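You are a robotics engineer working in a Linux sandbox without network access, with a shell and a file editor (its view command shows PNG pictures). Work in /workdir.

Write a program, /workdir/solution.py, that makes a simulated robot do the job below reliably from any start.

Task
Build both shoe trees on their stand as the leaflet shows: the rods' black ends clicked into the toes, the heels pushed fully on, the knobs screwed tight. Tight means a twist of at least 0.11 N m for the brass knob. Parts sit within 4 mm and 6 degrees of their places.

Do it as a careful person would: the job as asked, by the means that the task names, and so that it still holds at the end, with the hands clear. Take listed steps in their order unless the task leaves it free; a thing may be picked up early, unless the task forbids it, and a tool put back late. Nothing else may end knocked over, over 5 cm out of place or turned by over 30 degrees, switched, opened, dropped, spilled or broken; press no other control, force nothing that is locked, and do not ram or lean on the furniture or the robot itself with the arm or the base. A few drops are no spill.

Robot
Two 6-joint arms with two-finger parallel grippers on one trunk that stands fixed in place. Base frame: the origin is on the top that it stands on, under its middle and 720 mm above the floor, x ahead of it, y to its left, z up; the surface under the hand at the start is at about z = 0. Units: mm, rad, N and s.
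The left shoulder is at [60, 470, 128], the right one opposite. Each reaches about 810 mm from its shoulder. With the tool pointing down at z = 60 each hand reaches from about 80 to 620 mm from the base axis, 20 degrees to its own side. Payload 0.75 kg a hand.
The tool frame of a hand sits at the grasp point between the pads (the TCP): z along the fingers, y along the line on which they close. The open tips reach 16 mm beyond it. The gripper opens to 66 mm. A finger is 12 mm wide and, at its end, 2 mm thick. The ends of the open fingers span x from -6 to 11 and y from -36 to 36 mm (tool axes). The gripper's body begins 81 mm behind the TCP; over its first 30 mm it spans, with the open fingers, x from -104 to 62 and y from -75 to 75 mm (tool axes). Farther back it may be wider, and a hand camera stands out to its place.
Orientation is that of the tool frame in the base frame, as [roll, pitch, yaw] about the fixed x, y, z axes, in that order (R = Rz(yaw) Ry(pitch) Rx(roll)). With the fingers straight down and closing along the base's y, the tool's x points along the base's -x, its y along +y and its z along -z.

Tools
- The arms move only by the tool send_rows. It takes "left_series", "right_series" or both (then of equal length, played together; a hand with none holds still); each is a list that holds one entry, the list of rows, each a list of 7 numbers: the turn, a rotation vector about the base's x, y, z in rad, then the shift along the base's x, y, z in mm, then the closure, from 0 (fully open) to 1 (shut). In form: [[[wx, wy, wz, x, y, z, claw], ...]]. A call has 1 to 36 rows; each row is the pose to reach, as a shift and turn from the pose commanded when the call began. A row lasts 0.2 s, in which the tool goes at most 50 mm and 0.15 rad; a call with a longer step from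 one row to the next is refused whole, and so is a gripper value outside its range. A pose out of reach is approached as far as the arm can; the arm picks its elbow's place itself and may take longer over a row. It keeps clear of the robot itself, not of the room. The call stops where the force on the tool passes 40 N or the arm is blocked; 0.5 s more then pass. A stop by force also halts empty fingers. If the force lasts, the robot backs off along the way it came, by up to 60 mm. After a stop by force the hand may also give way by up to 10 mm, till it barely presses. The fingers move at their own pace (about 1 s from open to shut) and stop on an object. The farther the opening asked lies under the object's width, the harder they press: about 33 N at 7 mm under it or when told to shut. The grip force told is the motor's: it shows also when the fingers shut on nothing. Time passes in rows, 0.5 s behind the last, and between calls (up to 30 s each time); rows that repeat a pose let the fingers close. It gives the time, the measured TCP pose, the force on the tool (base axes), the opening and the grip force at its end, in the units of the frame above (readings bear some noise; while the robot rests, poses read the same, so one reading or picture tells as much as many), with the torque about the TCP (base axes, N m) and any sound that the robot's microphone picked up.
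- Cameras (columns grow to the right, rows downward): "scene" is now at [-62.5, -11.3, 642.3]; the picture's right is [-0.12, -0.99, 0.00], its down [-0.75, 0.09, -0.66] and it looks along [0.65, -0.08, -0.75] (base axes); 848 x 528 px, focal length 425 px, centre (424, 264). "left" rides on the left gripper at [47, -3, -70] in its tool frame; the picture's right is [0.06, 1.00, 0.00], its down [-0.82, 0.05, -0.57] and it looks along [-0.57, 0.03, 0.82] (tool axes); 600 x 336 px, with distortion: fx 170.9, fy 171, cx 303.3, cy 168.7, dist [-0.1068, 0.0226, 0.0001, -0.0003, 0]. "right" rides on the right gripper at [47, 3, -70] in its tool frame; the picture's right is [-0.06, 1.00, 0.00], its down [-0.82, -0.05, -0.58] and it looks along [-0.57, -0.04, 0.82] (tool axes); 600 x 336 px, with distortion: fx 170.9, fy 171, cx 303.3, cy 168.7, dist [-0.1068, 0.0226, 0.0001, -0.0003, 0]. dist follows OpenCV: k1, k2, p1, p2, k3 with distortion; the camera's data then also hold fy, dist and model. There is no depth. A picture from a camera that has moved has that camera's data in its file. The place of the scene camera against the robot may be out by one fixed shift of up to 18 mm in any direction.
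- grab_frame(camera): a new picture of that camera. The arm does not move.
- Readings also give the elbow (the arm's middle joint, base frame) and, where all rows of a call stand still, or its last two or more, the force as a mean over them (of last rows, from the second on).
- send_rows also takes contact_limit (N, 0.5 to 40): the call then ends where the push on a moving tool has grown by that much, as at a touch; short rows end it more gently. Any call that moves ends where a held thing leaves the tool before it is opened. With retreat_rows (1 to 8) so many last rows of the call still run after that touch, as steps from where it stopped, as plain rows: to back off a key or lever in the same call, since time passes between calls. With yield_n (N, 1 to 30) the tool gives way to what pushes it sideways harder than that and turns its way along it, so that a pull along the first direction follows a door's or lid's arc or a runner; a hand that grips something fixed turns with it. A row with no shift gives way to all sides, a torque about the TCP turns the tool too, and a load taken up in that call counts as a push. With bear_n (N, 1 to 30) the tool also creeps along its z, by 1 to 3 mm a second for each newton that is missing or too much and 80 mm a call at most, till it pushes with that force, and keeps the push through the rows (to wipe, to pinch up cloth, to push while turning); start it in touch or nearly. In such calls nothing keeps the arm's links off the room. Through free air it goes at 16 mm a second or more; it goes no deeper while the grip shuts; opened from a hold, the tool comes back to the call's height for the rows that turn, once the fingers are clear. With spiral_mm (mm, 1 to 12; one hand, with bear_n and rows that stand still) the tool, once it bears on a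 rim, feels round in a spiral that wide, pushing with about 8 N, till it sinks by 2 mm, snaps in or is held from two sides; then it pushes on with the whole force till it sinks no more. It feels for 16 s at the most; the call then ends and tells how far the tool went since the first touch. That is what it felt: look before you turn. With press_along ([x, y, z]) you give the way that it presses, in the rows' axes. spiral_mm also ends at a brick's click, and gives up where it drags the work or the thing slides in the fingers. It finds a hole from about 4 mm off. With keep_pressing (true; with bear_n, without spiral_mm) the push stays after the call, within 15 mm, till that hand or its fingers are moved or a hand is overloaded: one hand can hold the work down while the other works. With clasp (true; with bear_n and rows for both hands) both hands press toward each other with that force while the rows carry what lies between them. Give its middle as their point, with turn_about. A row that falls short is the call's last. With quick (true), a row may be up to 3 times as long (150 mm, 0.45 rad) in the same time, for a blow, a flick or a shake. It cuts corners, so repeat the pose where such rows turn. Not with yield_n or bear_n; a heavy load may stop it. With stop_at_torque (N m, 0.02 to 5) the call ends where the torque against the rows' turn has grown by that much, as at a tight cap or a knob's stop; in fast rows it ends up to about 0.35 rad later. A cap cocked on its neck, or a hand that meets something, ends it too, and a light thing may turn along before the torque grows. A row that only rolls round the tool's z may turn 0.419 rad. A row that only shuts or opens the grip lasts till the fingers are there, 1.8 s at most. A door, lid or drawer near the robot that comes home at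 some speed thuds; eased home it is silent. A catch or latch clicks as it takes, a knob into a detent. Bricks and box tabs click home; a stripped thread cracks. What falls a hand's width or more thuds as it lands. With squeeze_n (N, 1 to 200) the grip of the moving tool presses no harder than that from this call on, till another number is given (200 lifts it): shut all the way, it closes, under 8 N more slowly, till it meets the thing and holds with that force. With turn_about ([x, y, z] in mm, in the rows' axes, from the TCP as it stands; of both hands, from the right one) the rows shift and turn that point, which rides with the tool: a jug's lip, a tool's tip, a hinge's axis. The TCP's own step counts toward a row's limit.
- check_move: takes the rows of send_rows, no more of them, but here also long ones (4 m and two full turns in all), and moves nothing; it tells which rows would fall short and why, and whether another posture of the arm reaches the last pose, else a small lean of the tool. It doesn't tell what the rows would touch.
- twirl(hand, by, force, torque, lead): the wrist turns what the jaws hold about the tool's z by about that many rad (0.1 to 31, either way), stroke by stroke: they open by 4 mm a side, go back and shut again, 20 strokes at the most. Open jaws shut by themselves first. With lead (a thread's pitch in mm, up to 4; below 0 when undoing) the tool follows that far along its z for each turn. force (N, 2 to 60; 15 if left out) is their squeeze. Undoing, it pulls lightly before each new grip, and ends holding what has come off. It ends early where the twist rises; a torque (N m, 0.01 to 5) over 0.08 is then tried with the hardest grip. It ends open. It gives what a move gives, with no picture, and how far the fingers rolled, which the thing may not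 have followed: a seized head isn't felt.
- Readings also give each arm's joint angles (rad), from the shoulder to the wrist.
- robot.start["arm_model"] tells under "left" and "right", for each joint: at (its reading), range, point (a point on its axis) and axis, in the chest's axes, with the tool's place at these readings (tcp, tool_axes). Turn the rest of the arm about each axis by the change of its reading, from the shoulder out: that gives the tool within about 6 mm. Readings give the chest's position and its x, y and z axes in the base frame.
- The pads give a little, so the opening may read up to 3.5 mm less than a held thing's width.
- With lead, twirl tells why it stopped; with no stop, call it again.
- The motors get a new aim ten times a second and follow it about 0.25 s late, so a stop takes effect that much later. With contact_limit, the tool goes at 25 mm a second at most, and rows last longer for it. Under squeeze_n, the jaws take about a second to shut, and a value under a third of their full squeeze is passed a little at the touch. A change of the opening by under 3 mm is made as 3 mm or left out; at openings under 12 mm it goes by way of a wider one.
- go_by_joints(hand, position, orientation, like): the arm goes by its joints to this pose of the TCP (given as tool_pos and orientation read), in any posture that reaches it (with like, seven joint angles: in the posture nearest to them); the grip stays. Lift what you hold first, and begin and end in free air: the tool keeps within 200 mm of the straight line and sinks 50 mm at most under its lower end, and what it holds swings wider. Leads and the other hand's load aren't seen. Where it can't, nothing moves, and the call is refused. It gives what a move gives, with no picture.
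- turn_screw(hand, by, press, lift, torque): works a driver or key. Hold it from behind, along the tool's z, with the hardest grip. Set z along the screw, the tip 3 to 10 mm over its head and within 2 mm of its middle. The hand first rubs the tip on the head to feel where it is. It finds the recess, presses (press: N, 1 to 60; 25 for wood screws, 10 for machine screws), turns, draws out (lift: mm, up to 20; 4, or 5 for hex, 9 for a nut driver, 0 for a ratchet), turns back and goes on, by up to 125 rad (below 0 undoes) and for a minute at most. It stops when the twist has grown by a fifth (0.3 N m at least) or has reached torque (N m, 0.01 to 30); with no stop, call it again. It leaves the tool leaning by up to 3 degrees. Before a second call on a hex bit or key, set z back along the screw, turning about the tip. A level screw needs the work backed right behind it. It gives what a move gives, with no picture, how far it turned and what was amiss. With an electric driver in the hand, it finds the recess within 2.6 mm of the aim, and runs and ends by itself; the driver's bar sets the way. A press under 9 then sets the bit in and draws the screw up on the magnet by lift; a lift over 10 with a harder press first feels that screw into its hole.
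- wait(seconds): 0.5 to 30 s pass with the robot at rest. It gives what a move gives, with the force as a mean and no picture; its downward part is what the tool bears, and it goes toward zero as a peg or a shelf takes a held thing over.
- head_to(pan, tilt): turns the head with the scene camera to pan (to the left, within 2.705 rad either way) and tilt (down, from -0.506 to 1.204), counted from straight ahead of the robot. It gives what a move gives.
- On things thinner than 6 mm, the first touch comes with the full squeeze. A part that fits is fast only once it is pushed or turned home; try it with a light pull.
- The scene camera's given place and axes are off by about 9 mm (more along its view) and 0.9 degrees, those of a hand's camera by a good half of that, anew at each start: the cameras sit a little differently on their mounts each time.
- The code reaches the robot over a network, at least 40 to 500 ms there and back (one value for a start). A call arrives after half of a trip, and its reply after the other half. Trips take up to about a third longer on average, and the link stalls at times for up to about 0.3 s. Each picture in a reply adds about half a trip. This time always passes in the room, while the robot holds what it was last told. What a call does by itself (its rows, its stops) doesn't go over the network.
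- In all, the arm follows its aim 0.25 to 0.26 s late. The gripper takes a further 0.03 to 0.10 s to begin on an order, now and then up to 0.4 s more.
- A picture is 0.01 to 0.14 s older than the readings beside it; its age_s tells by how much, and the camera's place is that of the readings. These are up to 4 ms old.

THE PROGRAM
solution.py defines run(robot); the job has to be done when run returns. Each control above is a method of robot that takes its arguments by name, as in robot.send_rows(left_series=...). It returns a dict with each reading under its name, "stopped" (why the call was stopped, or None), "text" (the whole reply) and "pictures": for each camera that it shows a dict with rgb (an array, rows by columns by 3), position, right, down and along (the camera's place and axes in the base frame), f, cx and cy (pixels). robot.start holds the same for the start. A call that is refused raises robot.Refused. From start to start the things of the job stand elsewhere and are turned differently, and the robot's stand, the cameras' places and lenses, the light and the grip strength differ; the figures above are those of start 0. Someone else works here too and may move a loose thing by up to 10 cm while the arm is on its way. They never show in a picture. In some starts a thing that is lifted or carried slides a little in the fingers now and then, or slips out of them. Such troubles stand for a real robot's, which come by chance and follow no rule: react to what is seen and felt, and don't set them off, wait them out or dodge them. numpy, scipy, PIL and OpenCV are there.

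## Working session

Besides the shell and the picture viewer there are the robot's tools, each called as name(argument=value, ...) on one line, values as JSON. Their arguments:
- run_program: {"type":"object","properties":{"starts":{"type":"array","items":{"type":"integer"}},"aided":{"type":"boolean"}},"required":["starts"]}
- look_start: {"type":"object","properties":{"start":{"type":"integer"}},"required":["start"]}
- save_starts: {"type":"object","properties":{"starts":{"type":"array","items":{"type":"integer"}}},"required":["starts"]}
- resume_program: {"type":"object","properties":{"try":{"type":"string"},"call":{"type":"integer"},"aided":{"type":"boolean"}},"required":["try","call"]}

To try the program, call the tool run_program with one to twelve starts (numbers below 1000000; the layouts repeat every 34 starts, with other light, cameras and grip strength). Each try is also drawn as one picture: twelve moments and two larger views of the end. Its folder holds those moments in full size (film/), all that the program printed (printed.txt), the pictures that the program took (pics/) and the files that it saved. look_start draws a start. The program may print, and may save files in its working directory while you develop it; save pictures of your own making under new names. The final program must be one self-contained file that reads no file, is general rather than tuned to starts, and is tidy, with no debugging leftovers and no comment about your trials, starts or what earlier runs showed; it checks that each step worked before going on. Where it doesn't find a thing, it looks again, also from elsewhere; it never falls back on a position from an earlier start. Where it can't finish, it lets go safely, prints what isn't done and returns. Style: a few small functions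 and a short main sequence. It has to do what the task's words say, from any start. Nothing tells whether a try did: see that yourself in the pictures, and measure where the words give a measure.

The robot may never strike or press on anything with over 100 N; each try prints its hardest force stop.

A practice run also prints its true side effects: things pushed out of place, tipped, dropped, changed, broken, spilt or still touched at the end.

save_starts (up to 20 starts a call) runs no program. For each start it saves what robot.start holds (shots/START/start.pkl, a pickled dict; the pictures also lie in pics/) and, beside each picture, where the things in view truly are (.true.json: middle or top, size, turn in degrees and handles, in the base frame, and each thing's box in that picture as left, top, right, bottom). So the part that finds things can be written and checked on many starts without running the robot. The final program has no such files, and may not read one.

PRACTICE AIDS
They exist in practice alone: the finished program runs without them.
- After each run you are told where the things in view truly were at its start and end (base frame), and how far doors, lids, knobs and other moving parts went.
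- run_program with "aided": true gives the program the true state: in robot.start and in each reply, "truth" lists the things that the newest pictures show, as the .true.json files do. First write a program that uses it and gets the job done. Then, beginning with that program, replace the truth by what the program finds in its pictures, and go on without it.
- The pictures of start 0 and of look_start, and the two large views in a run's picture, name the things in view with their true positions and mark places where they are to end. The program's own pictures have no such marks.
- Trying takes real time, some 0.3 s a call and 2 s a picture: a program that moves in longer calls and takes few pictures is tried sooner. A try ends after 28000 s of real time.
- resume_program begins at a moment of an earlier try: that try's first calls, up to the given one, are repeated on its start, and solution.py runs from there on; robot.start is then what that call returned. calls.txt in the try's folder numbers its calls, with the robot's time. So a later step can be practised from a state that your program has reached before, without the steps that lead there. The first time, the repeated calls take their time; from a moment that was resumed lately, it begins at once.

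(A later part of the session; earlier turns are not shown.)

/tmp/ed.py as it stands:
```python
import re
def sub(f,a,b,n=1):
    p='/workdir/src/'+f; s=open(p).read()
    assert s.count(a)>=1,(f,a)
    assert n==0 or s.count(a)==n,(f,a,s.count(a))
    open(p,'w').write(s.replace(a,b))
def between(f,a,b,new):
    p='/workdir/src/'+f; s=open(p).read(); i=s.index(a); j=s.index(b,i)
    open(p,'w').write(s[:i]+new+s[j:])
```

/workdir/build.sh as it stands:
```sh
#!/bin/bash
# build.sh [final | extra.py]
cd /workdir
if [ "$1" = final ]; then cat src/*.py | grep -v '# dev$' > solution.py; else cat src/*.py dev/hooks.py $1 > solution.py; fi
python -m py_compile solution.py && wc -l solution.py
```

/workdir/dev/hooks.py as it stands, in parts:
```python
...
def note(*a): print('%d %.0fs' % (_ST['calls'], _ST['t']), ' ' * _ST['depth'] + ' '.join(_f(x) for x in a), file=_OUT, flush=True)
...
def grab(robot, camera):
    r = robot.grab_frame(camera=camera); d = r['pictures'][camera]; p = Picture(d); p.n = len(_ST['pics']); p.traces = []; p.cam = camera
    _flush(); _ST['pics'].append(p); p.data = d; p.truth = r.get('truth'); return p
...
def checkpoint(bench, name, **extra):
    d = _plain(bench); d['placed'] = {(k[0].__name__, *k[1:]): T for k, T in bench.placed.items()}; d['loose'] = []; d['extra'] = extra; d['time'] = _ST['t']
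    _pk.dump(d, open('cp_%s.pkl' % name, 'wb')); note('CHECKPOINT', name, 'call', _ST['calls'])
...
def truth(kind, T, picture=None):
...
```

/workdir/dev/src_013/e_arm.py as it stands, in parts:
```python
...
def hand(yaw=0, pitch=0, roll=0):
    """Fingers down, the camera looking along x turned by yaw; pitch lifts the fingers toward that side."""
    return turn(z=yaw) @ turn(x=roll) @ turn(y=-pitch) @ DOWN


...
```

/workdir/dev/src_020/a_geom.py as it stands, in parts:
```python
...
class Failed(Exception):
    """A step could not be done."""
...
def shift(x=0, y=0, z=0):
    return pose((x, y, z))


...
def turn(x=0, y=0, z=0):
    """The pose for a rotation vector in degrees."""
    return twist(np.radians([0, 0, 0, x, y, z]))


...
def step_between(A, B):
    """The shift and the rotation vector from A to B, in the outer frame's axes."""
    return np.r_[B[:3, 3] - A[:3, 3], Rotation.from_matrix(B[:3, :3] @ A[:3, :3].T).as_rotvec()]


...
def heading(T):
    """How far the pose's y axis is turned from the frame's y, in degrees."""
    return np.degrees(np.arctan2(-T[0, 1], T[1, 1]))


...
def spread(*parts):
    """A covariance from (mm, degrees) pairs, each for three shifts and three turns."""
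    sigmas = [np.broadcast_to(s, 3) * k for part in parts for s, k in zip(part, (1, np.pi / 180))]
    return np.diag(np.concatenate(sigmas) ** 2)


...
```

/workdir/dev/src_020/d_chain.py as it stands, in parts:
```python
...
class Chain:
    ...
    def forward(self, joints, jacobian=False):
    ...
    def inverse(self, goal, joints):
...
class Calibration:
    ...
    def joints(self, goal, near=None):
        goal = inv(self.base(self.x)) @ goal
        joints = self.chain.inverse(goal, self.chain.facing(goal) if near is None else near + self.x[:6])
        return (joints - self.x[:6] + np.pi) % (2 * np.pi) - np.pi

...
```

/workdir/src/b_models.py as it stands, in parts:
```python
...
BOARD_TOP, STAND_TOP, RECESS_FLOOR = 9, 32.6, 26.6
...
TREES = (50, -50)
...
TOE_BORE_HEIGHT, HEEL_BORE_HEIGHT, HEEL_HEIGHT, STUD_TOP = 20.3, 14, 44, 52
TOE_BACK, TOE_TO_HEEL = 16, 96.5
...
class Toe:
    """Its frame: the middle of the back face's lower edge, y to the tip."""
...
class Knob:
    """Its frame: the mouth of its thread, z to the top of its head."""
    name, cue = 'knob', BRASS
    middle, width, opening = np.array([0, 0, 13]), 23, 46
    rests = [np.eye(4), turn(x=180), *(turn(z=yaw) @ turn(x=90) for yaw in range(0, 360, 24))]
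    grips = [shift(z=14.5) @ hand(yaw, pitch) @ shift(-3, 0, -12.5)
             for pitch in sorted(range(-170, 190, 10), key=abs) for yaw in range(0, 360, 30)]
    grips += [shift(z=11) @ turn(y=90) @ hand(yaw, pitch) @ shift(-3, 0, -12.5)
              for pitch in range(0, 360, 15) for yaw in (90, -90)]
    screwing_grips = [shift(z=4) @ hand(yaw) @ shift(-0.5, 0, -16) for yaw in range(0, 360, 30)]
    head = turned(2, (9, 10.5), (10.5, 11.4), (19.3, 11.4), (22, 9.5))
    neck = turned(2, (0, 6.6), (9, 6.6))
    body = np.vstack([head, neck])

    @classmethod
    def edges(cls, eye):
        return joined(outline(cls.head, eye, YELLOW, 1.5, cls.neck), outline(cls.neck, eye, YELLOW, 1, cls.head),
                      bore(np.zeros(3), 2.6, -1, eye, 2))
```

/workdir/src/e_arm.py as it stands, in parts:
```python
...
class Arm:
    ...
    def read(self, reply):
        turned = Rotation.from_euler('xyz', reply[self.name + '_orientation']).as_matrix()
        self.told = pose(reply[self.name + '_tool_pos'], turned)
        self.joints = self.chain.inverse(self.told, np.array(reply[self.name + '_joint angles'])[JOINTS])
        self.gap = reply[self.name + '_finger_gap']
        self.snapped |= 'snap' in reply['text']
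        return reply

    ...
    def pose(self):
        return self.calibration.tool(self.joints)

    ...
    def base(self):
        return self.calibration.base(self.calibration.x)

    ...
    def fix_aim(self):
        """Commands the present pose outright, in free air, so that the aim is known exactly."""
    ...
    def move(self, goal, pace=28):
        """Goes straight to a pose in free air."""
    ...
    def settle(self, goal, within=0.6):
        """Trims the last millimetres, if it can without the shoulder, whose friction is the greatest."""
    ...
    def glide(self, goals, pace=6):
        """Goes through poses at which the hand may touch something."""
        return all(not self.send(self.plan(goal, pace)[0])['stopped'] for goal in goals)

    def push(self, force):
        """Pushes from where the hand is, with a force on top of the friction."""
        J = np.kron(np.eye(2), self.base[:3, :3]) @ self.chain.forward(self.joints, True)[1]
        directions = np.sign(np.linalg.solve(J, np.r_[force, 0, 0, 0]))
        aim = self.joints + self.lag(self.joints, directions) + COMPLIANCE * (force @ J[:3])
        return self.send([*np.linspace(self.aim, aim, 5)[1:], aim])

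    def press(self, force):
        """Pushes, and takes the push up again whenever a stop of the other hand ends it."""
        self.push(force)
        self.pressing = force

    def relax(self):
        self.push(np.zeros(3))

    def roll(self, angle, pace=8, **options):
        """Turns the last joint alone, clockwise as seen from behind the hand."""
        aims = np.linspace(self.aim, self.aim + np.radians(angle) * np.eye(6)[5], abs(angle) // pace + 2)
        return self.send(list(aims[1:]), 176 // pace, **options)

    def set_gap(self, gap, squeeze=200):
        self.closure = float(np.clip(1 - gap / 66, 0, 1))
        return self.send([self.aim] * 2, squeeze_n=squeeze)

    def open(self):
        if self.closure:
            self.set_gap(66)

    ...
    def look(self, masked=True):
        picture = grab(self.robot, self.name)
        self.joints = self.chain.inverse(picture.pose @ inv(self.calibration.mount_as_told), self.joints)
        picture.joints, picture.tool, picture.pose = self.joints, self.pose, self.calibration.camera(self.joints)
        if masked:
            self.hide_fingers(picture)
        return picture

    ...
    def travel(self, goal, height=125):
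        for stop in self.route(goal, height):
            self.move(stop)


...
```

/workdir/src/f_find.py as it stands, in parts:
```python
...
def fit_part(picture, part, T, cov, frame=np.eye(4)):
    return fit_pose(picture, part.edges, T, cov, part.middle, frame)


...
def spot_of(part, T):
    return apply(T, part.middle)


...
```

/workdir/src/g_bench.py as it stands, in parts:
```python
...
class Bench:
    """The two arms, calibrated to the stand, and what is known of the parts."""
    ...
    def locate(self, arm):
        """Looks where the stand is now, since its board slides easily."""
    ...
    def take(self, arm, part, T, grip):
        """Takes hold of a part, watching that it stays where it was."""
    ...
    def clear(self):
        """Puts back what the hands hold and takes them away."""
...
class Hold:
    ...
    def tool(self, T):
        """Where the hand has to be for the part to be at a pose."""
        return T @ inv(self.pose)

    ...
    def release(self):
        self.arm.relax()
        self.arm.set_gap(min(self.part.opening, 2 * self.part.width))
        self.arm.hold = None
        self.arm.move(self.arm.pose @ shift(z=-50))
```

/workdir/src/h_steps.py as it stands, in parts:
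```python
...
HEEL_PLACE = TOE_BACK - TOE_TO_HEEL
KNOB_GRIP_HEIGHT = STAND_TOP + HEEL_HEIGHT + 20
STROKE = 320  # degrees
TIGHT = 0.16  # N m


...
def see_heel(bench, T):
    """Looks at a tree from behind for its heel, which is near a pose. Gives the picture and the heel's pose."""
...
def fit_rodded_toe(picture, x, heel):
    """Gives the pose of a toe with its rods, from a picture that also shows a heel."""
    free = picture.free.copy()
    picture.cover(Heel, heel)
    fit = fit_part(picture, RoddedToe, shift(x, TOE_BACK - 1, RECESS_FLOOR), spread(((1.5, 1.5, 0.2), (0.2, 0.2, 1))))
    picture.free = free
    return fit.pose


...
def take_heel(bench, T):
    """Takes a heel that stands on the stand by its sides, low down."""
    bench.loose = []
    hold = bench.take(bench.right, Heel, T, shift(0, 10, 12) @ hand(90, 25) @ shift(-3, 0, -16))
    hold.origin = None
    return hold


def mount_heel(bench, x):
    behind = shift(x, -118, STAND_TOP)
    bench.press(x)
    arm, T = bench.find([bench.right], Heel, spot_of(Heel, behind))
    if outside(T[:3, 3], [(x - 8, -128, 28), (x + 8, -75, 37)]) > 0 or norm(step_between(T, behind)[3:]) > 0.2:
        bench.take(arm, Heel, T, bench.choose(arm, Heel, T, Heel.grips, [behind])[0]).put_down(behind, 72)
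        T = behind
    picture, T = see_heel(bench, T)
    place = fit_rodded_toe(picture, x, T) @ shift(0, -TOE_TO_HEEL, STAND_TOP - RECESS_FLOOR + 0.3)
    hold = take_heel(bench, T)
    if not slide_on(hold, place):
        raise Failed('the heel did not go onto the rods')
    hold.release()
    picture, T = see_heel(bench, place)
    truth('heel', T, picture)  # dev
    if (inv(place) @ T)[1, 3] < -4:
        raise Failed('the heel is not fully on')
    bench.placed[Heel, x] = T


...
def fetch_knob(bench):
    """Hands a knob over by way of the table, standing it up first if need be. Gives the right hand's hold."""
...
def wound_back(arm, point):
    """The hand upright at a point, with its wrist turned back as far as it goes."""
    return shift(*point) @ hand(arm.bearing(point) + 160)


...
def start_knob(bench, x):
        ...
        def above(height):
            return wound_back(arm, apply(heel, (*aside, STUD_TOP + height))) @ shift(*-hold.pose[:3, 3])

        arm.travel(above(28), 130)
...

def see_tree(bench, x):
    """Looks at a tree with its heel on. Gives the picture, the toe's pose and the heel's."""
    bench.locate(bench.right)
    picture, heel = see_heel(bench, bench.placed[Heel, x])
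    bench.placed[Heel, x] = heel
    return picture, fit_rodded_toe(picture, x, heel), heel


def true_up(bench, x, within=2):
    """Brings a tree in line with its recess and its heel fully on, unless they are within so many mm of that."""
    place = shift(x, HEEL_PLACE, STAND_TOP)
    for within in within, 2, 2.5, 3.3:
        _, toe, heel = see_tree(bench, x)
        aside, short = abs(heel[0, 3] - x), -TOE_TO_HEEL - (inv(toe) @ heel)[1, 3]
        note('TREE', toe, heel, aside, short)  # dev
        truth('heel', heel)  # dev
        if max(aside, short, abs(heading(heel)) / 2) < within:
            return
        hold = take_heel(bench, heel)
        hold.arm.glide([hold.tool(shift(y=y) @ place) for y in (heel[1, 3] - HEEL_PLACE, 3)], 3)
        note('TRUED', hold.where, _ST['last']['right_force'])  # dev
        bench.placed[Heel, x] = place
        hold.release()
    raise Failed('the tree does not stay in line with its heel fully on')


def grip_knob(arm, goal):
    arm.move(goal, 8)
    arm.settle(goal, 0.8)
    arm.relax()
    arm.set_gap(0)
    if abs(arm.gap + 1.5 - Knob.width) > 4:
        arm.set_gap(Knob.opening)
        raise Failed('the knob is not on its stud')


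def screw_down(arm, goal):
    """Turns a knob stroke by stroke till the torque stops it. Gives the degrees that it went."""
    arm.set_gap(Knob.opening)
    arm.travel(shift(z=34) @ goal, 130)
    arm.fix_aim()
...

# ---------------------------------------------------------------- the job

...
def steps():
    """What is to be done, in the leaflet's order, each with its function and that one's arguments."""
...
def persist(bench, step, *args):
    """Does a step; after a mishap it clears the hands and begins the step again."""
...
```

View /workdir/v/a.png

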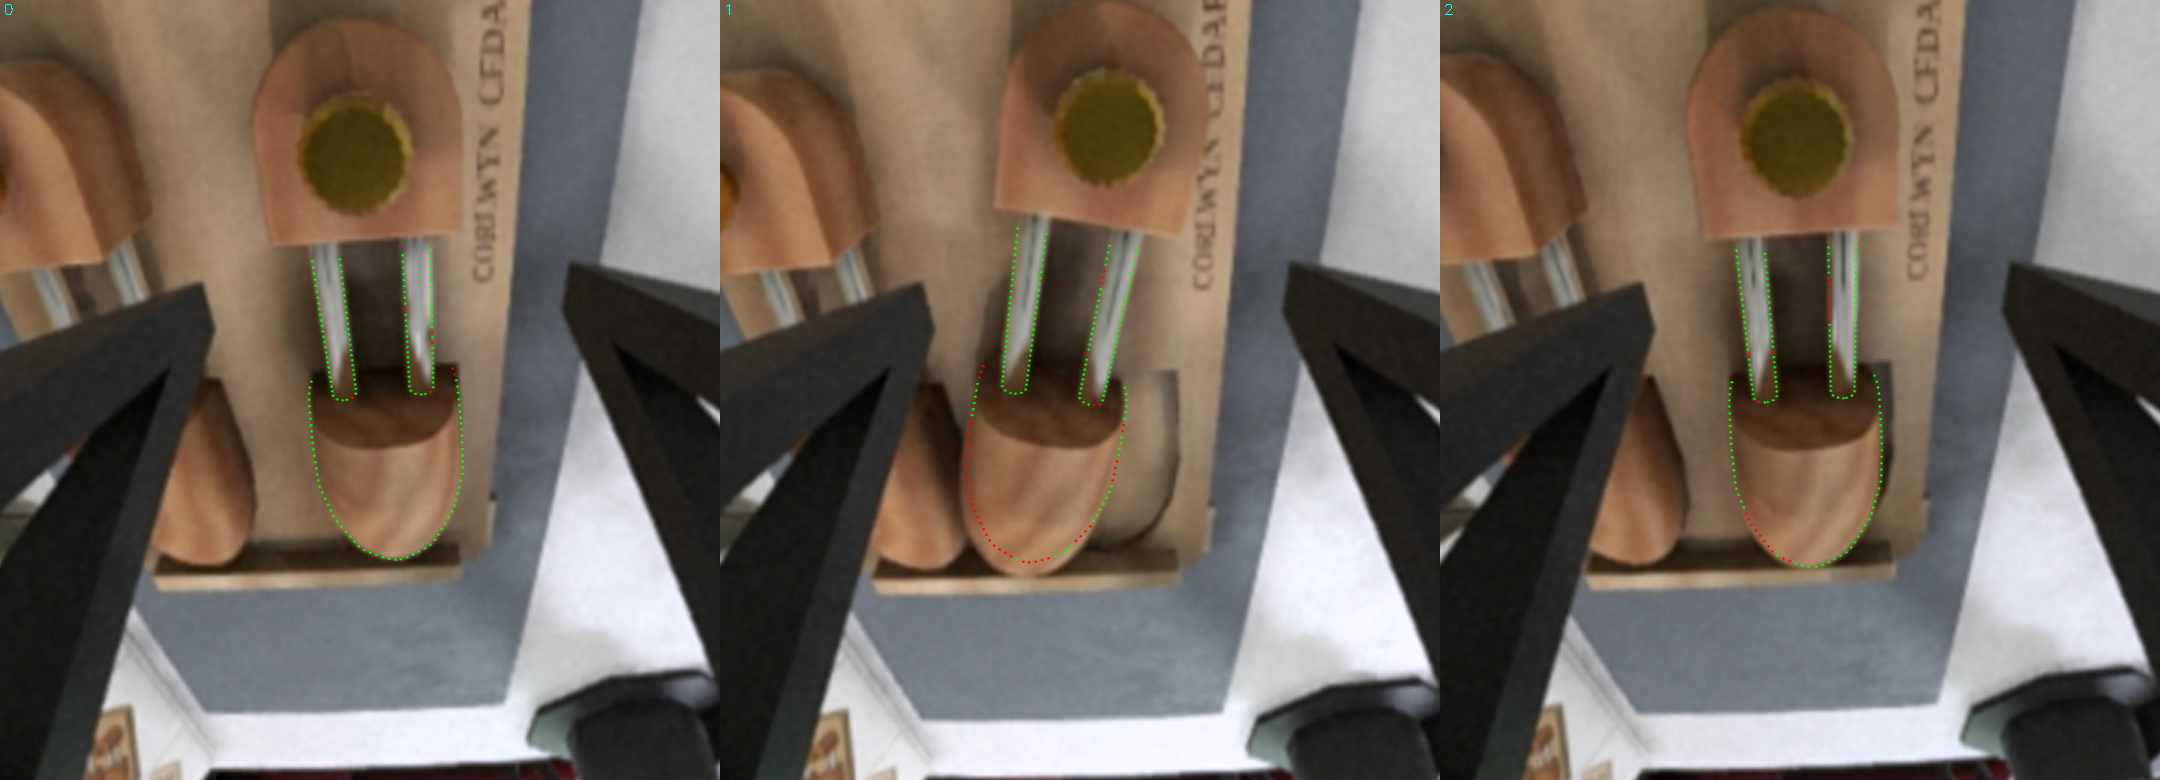

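```bash
cd /workdir; grep -h "SEAT" runs/024_start*/log.txt | awk '{print $4,$5,$NF}' | tr '\n' ';'; echo
cat > /tmp/e1.py <<'E'
exec(open('/tmp/ed.py').read())
sub('e_arm.py',"""        picture = grab(self.robot, self.name)
        self.joints = self.chain.inverse(picture.pose @ inv(self.calibration.mount_as_told), self.joints)
""","""        self.read(self.robot.wait(seconds=0.5))
        picture = grab(self.robot, self.name)
""")
sub('e_arm.py',"""    def push(self, force):
        \"\"\"Pushes from where the hand is, with a force on top of the friction.\"\"\"
        J = np.kron(np.eye(2), self.base[:3, :3]) @ self.chain.forward(self.joints, True)[1]
        directions = np.sign(np.linalg.solve(J, np.r_[force, 0, 0, 0]))
""","""    def push(self, force, firm=True):
        \"\"\"Pushes from where the hand is; if firm, with a force on top of the friction.\"\"\"
        J = np.kron(np.eye(2), self.base[:3, :3]) @ self.chain.forward(self.joints, True)[1]
        directions = firm * np.sign(np.linalg.solve(J, np.r_[force, 0, 0, 0]))
""")
sub('e_arm.py',"""    def set_gap(self""","""    def twist_felt(self):
        \"\"\"The torque against a clockwise roll.\"\"\"
        return -self.told[:3, 2] @ self.read(self.robot.wait(seconds=0.5))[self.name + '_torque']

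    def set_gap(self""")
sub('h_steps.py',"""KNOB_GRIP_HEIGHT = STAND_TOP + HEEL_HEIGHT + 20
STROKE = 320  # degrees
TIGHT = 0.16  # N m
""","""KNOB_GRIP_HEIGHT = STAND_TOP + HEEL_HEIGHT + 22
STROKE = 320  # degrees
SNUG, TIGHT = 0.1, 0.22  # N m; the felt twist holds some 0.03 of the wrist's own friction
""")
sub('h_steps.py',"@ shift(*-hold.pose[:3, 3])\n","@ shift(*-hold.pose[:3, 3] - (1.4, 0, 0))\n")
sub('b_models.py',"@ hand(yaw) @ shift(-0.5, 0, -16)","@ hand(yaw) @ shift(z=-16)")
between('h_steps.py',"def see_tree(","# ---------------------------------------------------------------- the job",'''def see_tree(bench, x):
    """Looks at a tree with its heel on. Gives the picture, the toe's fit and the heel's pose."""
    bench.locate(bench.right)
    picture, heel = see_heel(bench, bench.placed[Heel, x])
    bench.placed[Heel, x] = heel
    return picture, fit_rodded_toe(picture, x, heel), heel


def true_up(bench, x, within=2):
    """Brings a tree in line with its recess and its heel fully on, unless they are within so many mm of that."""
    place = shift(x, HEEL_PLACE, STAND_TOP)
    for within in within, 2, 2.5, 3.3:
        _, toe, heel = see_tree(bench, x)
        aside, short = abs(heel[0, 3] - x), -TOE_TO_HEEL - (inv(toe.pose) @ heel)[1, 3]
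        toe_aside = spot_of(Toe, toe.pose)[0] - x
        in_recess = toe.share > 0.5 and abs(toe_aside) < 2.6
        note('TREE', toe, heel, aside, short, toe_aside)  # dev
        truth('heel', heel)  # dev
        if in_recess and max(aside, short, abs(heading(heel)) / 2) < within:
            return
        hold = take_heel(bench, heel)
        swings = [0] if in_recess else [0, 6 * np.sign(toe_aside), 0]
        back = shift(y=heel[1, 3] - HEEL_PLACE) @ place
        hold.arm.glide([hold.tool(back), *(hold.tool(shift(y=3) @ place @ turn(z=swing)) for swing in swings)], 3)
        note('TRUED', hold.where, _ST['last']['right_force'])  # dev
        bench.placed[Heel, x] = place
        hold.release()
    raise Failed('the tree does not stay in its recess with its heel fully on')


def come_down(arm, goal):
    """Brings the open fingers down round a knob."""
    arm.set_gap(Knob.opening)
    arm.travel(shift(z=34) @ goal, 130)
    arm.fix_aim()
    for z in 24, 8:
        arm.move(shift(z=z) @ goal, 8)


def grip_knob(arm, goal):
    arm.move(goal, 8)
    arm.settle(goal, 0.8)
    arm.relax()
    arm.set_gap(0)
    if abs(arm.gap + 1.5 - Knob.width) > 4:
        arm.set_gap(Knob.opening)
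        raise Failed('the knob is not on its stud')
    arm.push(np.array([0, 0, -4]), firm=False)


def let_go(arm):
    arm.set_gap(40)
    arm.move(shift(z=35) @ arm.pose)


def run_down(arm, goal):
    """Turns a knob stroke by stroke till it is snug."""
    come_down(arm, shift(z=4) @ goal)
    for strokes in range(12):
        grip_knob(arm, shift(z=max(0, 4 - 0.7 * strokes)) @ goal)
        start = arm.joints[5]  # dev
        stopped = arm.roll(STROKE, 5, stop_at_torque=SNUG)['stopped']
        note('STROKE', strokes * STROKE + np.degrees(arm.joints[5] - start), step_between(goal, arm.pose)[:3], _ST['last']['right_force'], str(_ST['last']['right_torque']), arm.gap)  # dev
        if stopped:
            return let_go(arm)
        arm.set_gap(40)
        arm.roll(-STROKE)
    raise Failed('the knob does not come down')


def nip_up(arm, goal):
    """Takes a knob with the middle of the pads and turns it on by small steps. Tells whether it is felt to be tight."""
    goal = goal @ shift(x=-2)
    come_down(arm, goal)
    grip_knob(arm, goal)
    twists = [0]
    while len(twists) < 16 and np.mean(twists[-2:]) < TIGHT:
        arm.roll(3)
        twists.append(arm.twist_felt())
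    note('NIP', str(np.round(twists, 2).tolist()), arm.gap, step_between(goal, arm.pose)[:3])  # dev
    let_go(arm)
    return np.mean(twists[-3:]) > TIGHT - 0.05 or np.mean(twists[-2:]) >= TIGHT


def tighten_knob(bench, x):
    """Screws a knob tight, while the left hand keeps the toe in its recess."""
    true_up(bench, x, 3)
    bench.press(x)
    goal = wound_back(bench.right, np.array([x, HEEL_PLACE - 2.5, KNOB_GRIP_HEIGHT]))
    for _ in range(8):
        run_down(bench.right, goal)
        if nip_up(bench.right, goal):
            break
    else:
        raise Failed('the knob does not come tight')
    bench.clear()
    true_up(bench, x, 0)
    picture, _, heel = see_tree(bench, x)
    fit = fit_part(picture, Knob, heel @ shift(z=HEEL_HEIGHT + 2), spread(((0.3, 0.3, 2), 0.2)))
    note('SEAT', fit, (inv(heel) @ fit.pose)[2, 3] - HEEL_HEIGHT)  # dev
    truth('knob', fit.pose)  # dev
    if fit.share < 0.4 or (inv(heel) @ fit.pose)[2, 3] > HEEL_HEIGHT + 3:
        raise Failed('the knob is not down on its heel')


''')
sub('h_steps.py','''    """Gives the pose of a toe with its rods, from a picture that also shows a heel."""''','''    """Fits a toe with its rods, in a picture that also shows a heel."""''')
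sub('h_steps.py',"""    picture.free = free
    return fit.pose
""","""    picture.free = free
    return fit
""")
sub('h_steps.py',"place = fit_rodded_toe(picture, x, T) @ shift","place = fit_rodded_toe(picture, x, T).pose @ shift")
E
python /tmp/e1.py; grep -n "wait\|seconds" dev/hooks.py | head; ./build.sh
```

```text
Fit(0.82 n41 0.43;Fit(0.64 n32 -0.29;Fit(0.80 n40 -1.34;Fit(0.78 n39 -1.50;Fit(0.69 n34 -2.40;Fit(0.69 n34 -2.53;Fit(0.84 n42 -0.10;Fit(0.82 n41 1.70;Fit(0.80 n40 0.41;Fit(0.76 n38 1.52;Fit(0.71 n35 -1.51;Fit(0.68 n34 -1.13;Fit(0.82 n41 -0.59;Fit(0.68 n34 -0.70;Fit(0.67 n33 -2.60;Fit(0.67 n33 -1.47;Fit(0.66 n33 -2.97;Fit(0.88 n44 -1.84;Fit(0.73 n36 -0.43;Fit(0.76 n37 -2.42;Fit(0.80 n40 -1.39;Fit(0.86 n43 -1.23;
50:            if n != 'grab_frame' and (r.get('stopped') or tail and tail != _ST.get('plain') or set(opts) - {'squeeze_n', 'seconds'}):
1867 solution.py
```

```bash
cd /workdir; cat > /tmp/e2.py <<'E'
exec(open('/tmp/ed.py').read())
sub('h_steps.py',"""    while len(twists) < 16 and np.mean(twists[-2:]) < TIGHT:
        arm.roll(3)""","""    while len(twists) < 20 and twists[-1] < TIGHT:
        arm.roll(2)""")
sub('h_steps.py',"return np.mean(twists[-3:]) > TIGHT - 0.05 or np.mean(twists[-2:]) >= TIGHT","return twists[-1] >= TIGHT or np.mean(twists[-4:]) > TIGHT - 0.05")
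E
python /tmp/e2.py
cat > dev/one.py <<'E'
def dev_run(robot):
    bench = Bench(robot); k = int(abs(robot.start['right_tool_pos'][0] * 10)); x = TREES[k % 2]
    todo = [s for s in steps() if len(s) == 2 or s[2] == x]
    while todo:
        persist(bench, *todo[0][1:]); todo.pop(0); checkpoint(bench, 'one%d' % len(todo))
    print('tree', x, 'built at', _ST['t'])
    bench.clear(); bench.locate(bench.left)
    place = shift(x, TOE_BACK, RECESS_FLOOR); aside = (5, -6, 12, -9)[k // 2 % 4]
    hold = bench.take(bench.left, Toe, place, Toe.grips[0])
    hold.arm.glide([hold.tool(shift(dx, 0, z) @ place @ turn(z=-dx * .4)) for dx, z in ((0, 12), (aside, 12), (aside, 6))]); hold.release(); bench.clear()
    note('PERTURBED', aside)
    persist(bench, true_up, x); bench.clear(); print('trued at', _ST['t'])
    def second(bench):
        bench.locate(bench.right); fetch_knob(bench)
    persist(bench, second); bench.clear()
E
./build.sh dev/one.py
```

```text
1882 solution.py
```

run_program(starts=[62,66,41,43,46,45], aided=true)

```text
start 62: the program ran to its end; ended at 1807 s after 855 calls; force stops 0; side effects: none; picture: runs/025_start62/film.png
truly, at the start (base frame, mm): cedar toe piece middle [288.0, 282.0, 35.0], turned -5.0 degrees; cedar heel piece middle [290.0, -368.0, 35.0], turned 164.0 degrees; cedar toe piece middle [402.0, 282.0, 35.0], turned 5.0 degrees; cedar heel piece middle [176.0, -227.0, 31.0], turned 92.0 degrees; steel rod middle [271.0, -217.0, 23.0], turned 0.0 degrees; steel rod middle [321.0, -217.0, 23.0], turned 0.0 degrees; brass knob middle [241.0, 481.0, 11.0], turned 13.0 degrees; steel rod middle [371.0, -217.0, 23.0], turned 0.0 degrees; steel rod middle [421.0, -217.0, 23.0], turned 0.0 degrees; brass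 knob middle [211.0, 327.0, 20.0], turned 65.0 degrees; shoe tree stand middle [345.0, 25.0, 29.0], turned -90.0 degrees; grey work board middle [345.0, 25.0, 12.0], turned -90.0 degrees; yellow football shirt middle [627.0, 35.0, 35.0], its own corners (two of the hem, then the upper outer ends) [[546.0, 39.0, 2.0], [622.0, 58.0, 1.0], [643.0, -63.0, 1.0], [566.0, 108.0, 3.0]], the middle of its top edge [719.0, -18.0, 2.0], 17% lying open; leaflet middle [616.0, 380.0, 133.0], turned -90.0 degrees
truly, at the end (base frame, mm): cedar toe piece middle [286.0, 280.0, 35.0], turned -5.0 degrees; cedar heel piece middle [288.0, -371.0, 35.0], turned 164.0 degrees; cedar toe piece middle [393.0, 95.0, 52.0], turned 0.0 degrees; cedar heel piece middle [394.0, -60.0, 58.0], turned -89.0 degrees; steel rod middle [269.0, -220.0, 23.0], turned 0.0 degrees; steel rod middle [319.0, -220.0, 23.0], turned 0.0 degrees; brass knob middle [168.0, -4.0, 11.0], turned -10.0 degrees; steel rod middle [379.0, 0.0, 46.0], turned 0.0 degrees; steel rod middle [409.0, 0.0, 46.0], turned 0.0 degrees; brass knob middle [394.0, -60.0, 87.0], turned -73.0 degrees; shoe tree stand middle [343.0, 22.0, 29.0], turned -90.0 degrees; grey work board middle [343.0, 22.0, 12.0], turned -90.0 degrees; leaflet middle [619.0, -360.0, 133.0], turned -90.0 degrees; leaflet middle [616.0, 380.0, 133.0], turned -90.0 degrees
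tree 50 built at 1324.4
trued at 1436.1

start 66: the program ran to its end; ended at 1798 s after 756 calls; force stops 0; side effects: none; picture: runs/025_start66/film.png
truly, at the start (base frame, mm): cedar toe piece middle [288.0, 232.0, 35.0], turned -5.0 degrees; cedar heel piece middle [213.0, -409.0, 35.0], turned -164.0 degrees; cedar toe piece middle [402.0, 232.0, 35.0], turned 5.0 degrees; cedar heel piece middle [335.0, -397.0, 35.0], turned 55.0 degrees; steel rod middle [271.0, -267.0, 23.0], turned 0.0 degrees; steel rod middle [321.0, -267.0, 23.0], turned 0.0 degrees; brass knob middle [142.0, 267.0, 11.0], turned 75.0 degrees; steel rod middle [371.0, -267.0, 23.0], turned 0.0 degrees; steel rod middle [421.0, -267.0, 23.0], turned 0.0 degrees; brass knob middle [230.0, 343.0, 20.0], turned -98.0 degrees; shoe tree stand middle [345.0, -25.0, 29.0], turned -90.0 degrees; grey work board middle [345.0, -25.0, 12.0], turned -90.0 degrees; leaflet middle [607.0, 319.0, 133.0], turned -90.0 degrees; yellow football shirt middle [627.0, -15.0, 35.0], its own corners (two of the hem, then the upper outer ends) [[546.0, -11.0, 2.0], [622.0, 8.0, 1.0], [643.0, -113.0, 1.0], [566.0, 58.0, 3.0]], the middle of its top edge [719.0, -68.0, 2.0], 17% lying open; leaflet middle [619.0, -410.0, 133.0], turned -90.0 degrees
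truly, at the end (base frame, mm): cedar toe piece middle [295.0, 47.0, 56.0], turned 0.0 degrees; cedar heel piece middle [296.0, -108.0, 58.0], turned -90.0 degrees; cedar toe piece middle [402.0, 232.0, 35.0], turned 5.0 degrees; cedar heel piece middle [335.0, -397.0, 35.0], turned 55.0 degrees; steel rod middle [280.0, -47.0, 47.0], turned 0.0 degrees; steel rod middle [310.0, -47.0, 47.0], turned 0.0 degrees; brass knob middle [296.0, -108.0, 87.0], turned -68.0 degrees; steel rod middle [370.0, -268.0, 23.0], turned 0.0 degrees; steel rod middle [420.0, -267.0, 23.0], turned 0.0 degrees; brass knob middle [164.0, 15.0, 11.0], turned -101.0 degrees; shoe tree stand middle [344.0, -26.0, 29.0], turned -90.0 degrees; grey work board middle [344.0, -25.0, 12.0], turned -90.0 degrees; leaflet middle [607.0, 319.0, 133.0], turned -90.0 degrees; leaflet middle [619.0, -410.0, 133.0], turned -90.0 degrees
tree -50 built at 1472.1
trued at 1594.4

start 41: the program ran to its end; ended at 1631 s after 752 calls; force stops 0; side effects: none; picture: runs/025_start41/film.png
truly, at the start (base frame, mm): cedar toe piece middle [288.0, 232.0, 35.0], turned -5.0 degrees; cedar heel piece middle [233.0, -381.0, 35.0], turned 76.0 degrees; cedar toe piece middle [402.0, 232.0, 35.0], turned 5.0 degrees; cedar heel piece middle [413.0, -375.0, 35.0], turned 69.0 degrees; steel rod middle [271.0, -267.0, 23.0], turned 0.0 degrees; steel rod middle [321.0, -267.0, 23.0], turned 0.0 degrees; brass knob middle [461.0, 343.0, 20.0], turned -18.0 degrees; steel rod middle [371.0, -267.0, 23.0], turned 0.0 degrees; steel rod middle [421.0, -267.0, 23.0], turned 0.0 degrees; brass knob middle [239.0, 358.0, 20.0], turned -103.0 degrees; shoe tree stand middle [345.0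, -25.0, 29.0], turned -90.0 degrees; grey work board middle [345.0, -25.0, 12.0], turned -90.0 degrees; leaflet middle [618.0, 351.0, 133.0], turned -89.0 degrees; yellow football shirt middle [627.0, -15.0, 35.0], its own corners (two of the hem, then the upper outer ends) [[546.0, -11.0, 2.0], [622.0, 8.0, 1.0], [643.0, -113.0, 1.0], [566.0, 58.0, 3.0]], the middle of its top edge [719.0, -68.0, 2.0], 17% lying open
truly, at the end (base frame, mm): cedar toe piece middle [291.0, 47.0, 56.0], turned 1.0 degrees; cedar heel piece middle [294.0, -108.0, 58.0], turned -89.0 degrees; cedar toe piece middle [400.0, 231.0, 35.0], turned 5.0 degrees; cedar heel piece middle [412.0, -376.0, 35.0], turned 69.0 degrees; steel rod middle [278.0, -48.0, 48.0], turned 1.0 degrees; steel rod middle [308.0, -47.0, 47.0], turned 1.0 degrees; brass knob middle [163.0, 7.0, 11.0], turned -17.0 degrees; steel rod middle [369.0, -268.0, 23.0], turned 0.0 degrees; steel rod middle [419.0, -268.0, 23.0], turned 0.0 degrees; brass knob middle [294.0, -108.0, 88.0], turned 111.0 degrees; shoe tree stand middle [342.0, -26.0, 29.0], turned -90.0 degrees; grey work board middle [343.0, -26.0, 12.0], turned -90.0 degrees; leaflet middle [618.0, 351.0, 133.0], turned -89.0 degrees; leaflet middle [619.0, -410.0, 133.0], turned -90.0 degrees
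tree -50 built at 1349.5
trued at 1458.2

start 43: the program ran to its end; ended at 2054 s after 974 calls; force stops 0; side effects: none; picture: runs/025_start43/film.png
truly, at the start (base frame, mm): cedar toe piece middle [288.0, 232.0, 35.0], turned -5.0 degrees; cedar heel piece middle [176.0, -322.0, 31.0], turned -47.0 degrees; cedar toe piece middle [402.0, 232.0, 35.0], turned 5.0 degrees; cedar heel piece middle [409.0, -442.0, 35.0], turned 57.0 degrees; steel rod middle [271.0, -267.0, 23.0], turned 0.0 degrees; steel rod middle [321.0, -267.0, 23.0], turned 0.0 degrees; brass knob middle [341.0, 321.0, 20.0], turned -143.0 degrees; steel rod middle [371.0, -267.0, 23.0], turned 0.0 degrees; steel rod middle [421.0, -267.0, 23.0], turned 0.0 degrees; brass knob middle [460.0, 356.0, 20.0], turned 23.0 degrees; shoe tree stand middle [345.0, -25.0, 29.0], turned -90.0 degrees; grey work board middle [345.0, -25.0, 12.0], turned -90.0 degrees; leaflet middle [613.0, 354.0, 133.0], turned -92.0 degrees; yellow football shirt middle [627.0, -15.0, 35.0], its own corners (two of the hem, then the upper outer ends) [[546.0, -11.0, 2.0], [622.0, 8.0, 1.0], [643.0, -113.0, 1.0], [566.0, 58.0, 3.0]], the middle of its top edge [719.0, -68.0, 2.0], 17% lying open; leaflet middle [619.0, -410.0, 133.0], turned -90.0 degrees
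truly, at the end (base frame, mm): cedar toe piece middle [290.0, 226.0, 35.0], turned -5.0 degrees; cedar heel piece middle [392.0, -109.0, 58.0], turned -89.0 degrees; cedar toe piece middle [390.0, 46.0, 52.0], turned 1.0 degrees; cedar heel piece middle [407.0, -443.0, 35.0], turned 57.0 degrees; steel rod middle [268.0, -269.0, 23.0], turned 0.0 degrees; steel rod middle [318.0, -268.0, 23.0], turned 0.0 degrees; brass knob middle [392.0, -109.0, 87.0], turned 70.0 degrees; steel rod middle [376.0, -49.0, 46.0], turned 1.0 degrees; steel rod middle [406.0, -48.0, 46.0], turned 1.0 degrees; brass knob middle [180.0, -8.0, 11.0], turned 17.0 degrees; shoe tree stand middle [340.0, -27.0, 29.0], turned -90.0 degrees; grey work board middle [341.0, -26.0, 12.0], turned -90.0 degrees; leaflet middle [613.0, 354.0, 133.0], turned -92.0 degrees; leaflet middle [619.0, -410.0, 133.0], turned -90.0 degrees
tree 50 built at 1286.0
trued at 1399.4

start 46: the program ran to its end; ended at 1454 s after 721 calls; force stops 0; side effects: none; picture: runs/025_start46/film.png
truly, at the start (base frame, mm): cedar toe piece middle [288.0, 232.0, 35.0], turned -5.0 degrees; cedar heel piece middle [282.0, -466.0, 31.0], turned -2.0 degrees; cedar toe piece middle [402.0, 232.0, 35.0], turned 5.0 degrees; cedar heel piece middle [174.0, -294.0, 30.0], turned -150.0 degrees; steel rod middle [271.0, -267.0, 23.0], turned 0.0 degrees; steel rod middle [321.0, -267.0, 23.0], turned 0.0 degrees; brass knob middle [356.0, 350.0, 20.0], turned -134.0 degrees; steel rod middle [371.0, -267.0, 23.0], turned 0.0 degrees; steel rod middle [421.0, -267.0, 23.0], turned 0.0 degrees; brass knob middle [218.0, 369.0, 20.0], turned -3.0 degrees; shoe tree stand middle [345.0,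 -25.0, 29.0], turned -90.0 degrees; grey work board middle [345.0, -25.0, 12.0], turned -90.0 degrees; leaflet middle [612.0, 345.0, 133.0], turned -89.0 degrees; yellow football shirt middle [627.0, -15.0, 35.0], its own corners (two of the hem, then the upper outer ends) [[546.0, -11.0, 2.0], [622.0, 8.0, 1.0], [643.0, -113.0, 1.0], [566.0, 58.0, 3.0]], the middle of its top edge [719.0, -68.0, 2.0], 17% lying open
truly, at the end (base frame, mm): cedar toe piece middle [285.0, 231.0, 35.0], turned -5.0 degrees; cedar heel piece middle [280.0, -468.0, 31.0], turned 0.0 degrees; cedar toe piece middle [391.0, 47.0, 52.0], turned 0.0 degrees; cedar heel piece middle [393.0, -108.0, 58.0], turned -89.0 degrees; steel rod middle [268.0, -268.0, 23.0], turned 0.0 degrees; steel rod middle [318.0, -268.0, 23.0], turned 0.0 degrees; brass knob middle [178.0, -5.0, 11.0], turned -134.0 degrees; steel rod middle [377.0, -48.0, 46.0], turned 0.0 degrees; steel rod middle [407.0, -48.0, 46.0], turned 0.0 degrees; brass knob middle [393.0, -108.0, 87.0], turned -149.0 degrees; shoe tree stand middle [341.0, -26.0, 29.0], turned -90.0 degrees; grey work board middle [342.0, -26.0, 12.0], turned -90.0 degrees; leaflet middle [612.0, 345.0, 133.0], turned -89.0 degrees; leaflet middle [619.0, -410.0, 133.0], turned -90.0 degrees
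tree 50 built at 1200.8
trued at 1297.5

start 45: the program ran to its end; ended at 1897 s after 836 calls; force stops 0; side effects: none; picture: runs/025_start45/film.png
truly, at the start (base frame, mm): cedar toe piece middle [288.0, 232.0, 35.0], turned -5.0 degrees; cedar heel piece middle [401.0, -408.0, 35.0], turned -177.0 degrees; cedar toe piece middle [402.0, 232.0, 35.0], turned 5.0 degrees; cedar heel piece middle [208.0, -490.0, 26.0], turned -2.0 degrees; steel rod middle [271.0, -267.0, 23.0], turned 0.0 degrees; steel rod middle [321.0, -267.0, 23.0], turned 0.0 degrees; brass knob middle [240.0, 348.0, 20.0], turned -19.0 degrees; steel rod middle [371.0, -267.0, 23.0], turned 0.0 degrees; steel rod middle [421.0, -267.0, 23.0], turned 0.0 degrees; brass knob middle [505.0, 176.0, 11.0], turned 94.0 degrees; shoe tree stand middle [345.0, -25.0, 29.0], turned -90.0 degrees; grey work board middle [345.0, -25.0, 12.0], turned -90.0 degrees; leaflet middle [619.0, 360.0, 133.0], turned -90.0 degrees; yellow football shirt middle [627.0, -15.0, 35.0], its own corners (two of the hem, then the upper outer ends) [[546.0, -11.0, 2.0], [622.0, 8.0, 1.0], [643.0, -113.0, 1.0], [566.0, 58.0, 3.0]], the middle of its top edge [719.0, -68.0, 2.0], 17% lying open; leaflet middle [619.0, -410.0, 133.0], turned -90.0 degrees
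truly, at the end (base frame, mm): cedar toe piece middle [394.0, 44.0, 52.0], turned 0.0 degrees; cedar heel piece middle [396.0, -111.0, 58.0], turned -90.0 degrees; cedar toe piece middle [415.0, 341.0, 35.0], turned -32.0 degrees; cedar heel piece middle [208.0, -490.0, 26.0], turned -2.0 degrees; steel rod middle [270.0, -270.0, 23.0], turned 0.0 degrees; steel rod middle [320.0, -270.0, 23.0], turned 0.0 degrees; brass knob middle [396.0, -111.0, 87.0], turned -165.0 degrees; steel rod middle [380.0, -51.0, 46.0], turned 0.0 degrees; steel rod middle [410.0, -50.0, 46.0], turned 0.0 degrees; brass knob middle [159.0, 1.0, 11.0], turned -41.0 degrees; shoe tree stand middle [344.0, -29.0, 29.0], turned -90.0 degrees; grey work board middle [345.0, -28.0, 12.0], turned -90.0 degrees; leaflet middle [619.0, 360.0, 133.0], turned -90.0 degrees; leaflet middle [619.0, -410.0, 133.0], turned -90.0 degrees
tree 50 built at 1409.3
trued at 1530.1
```

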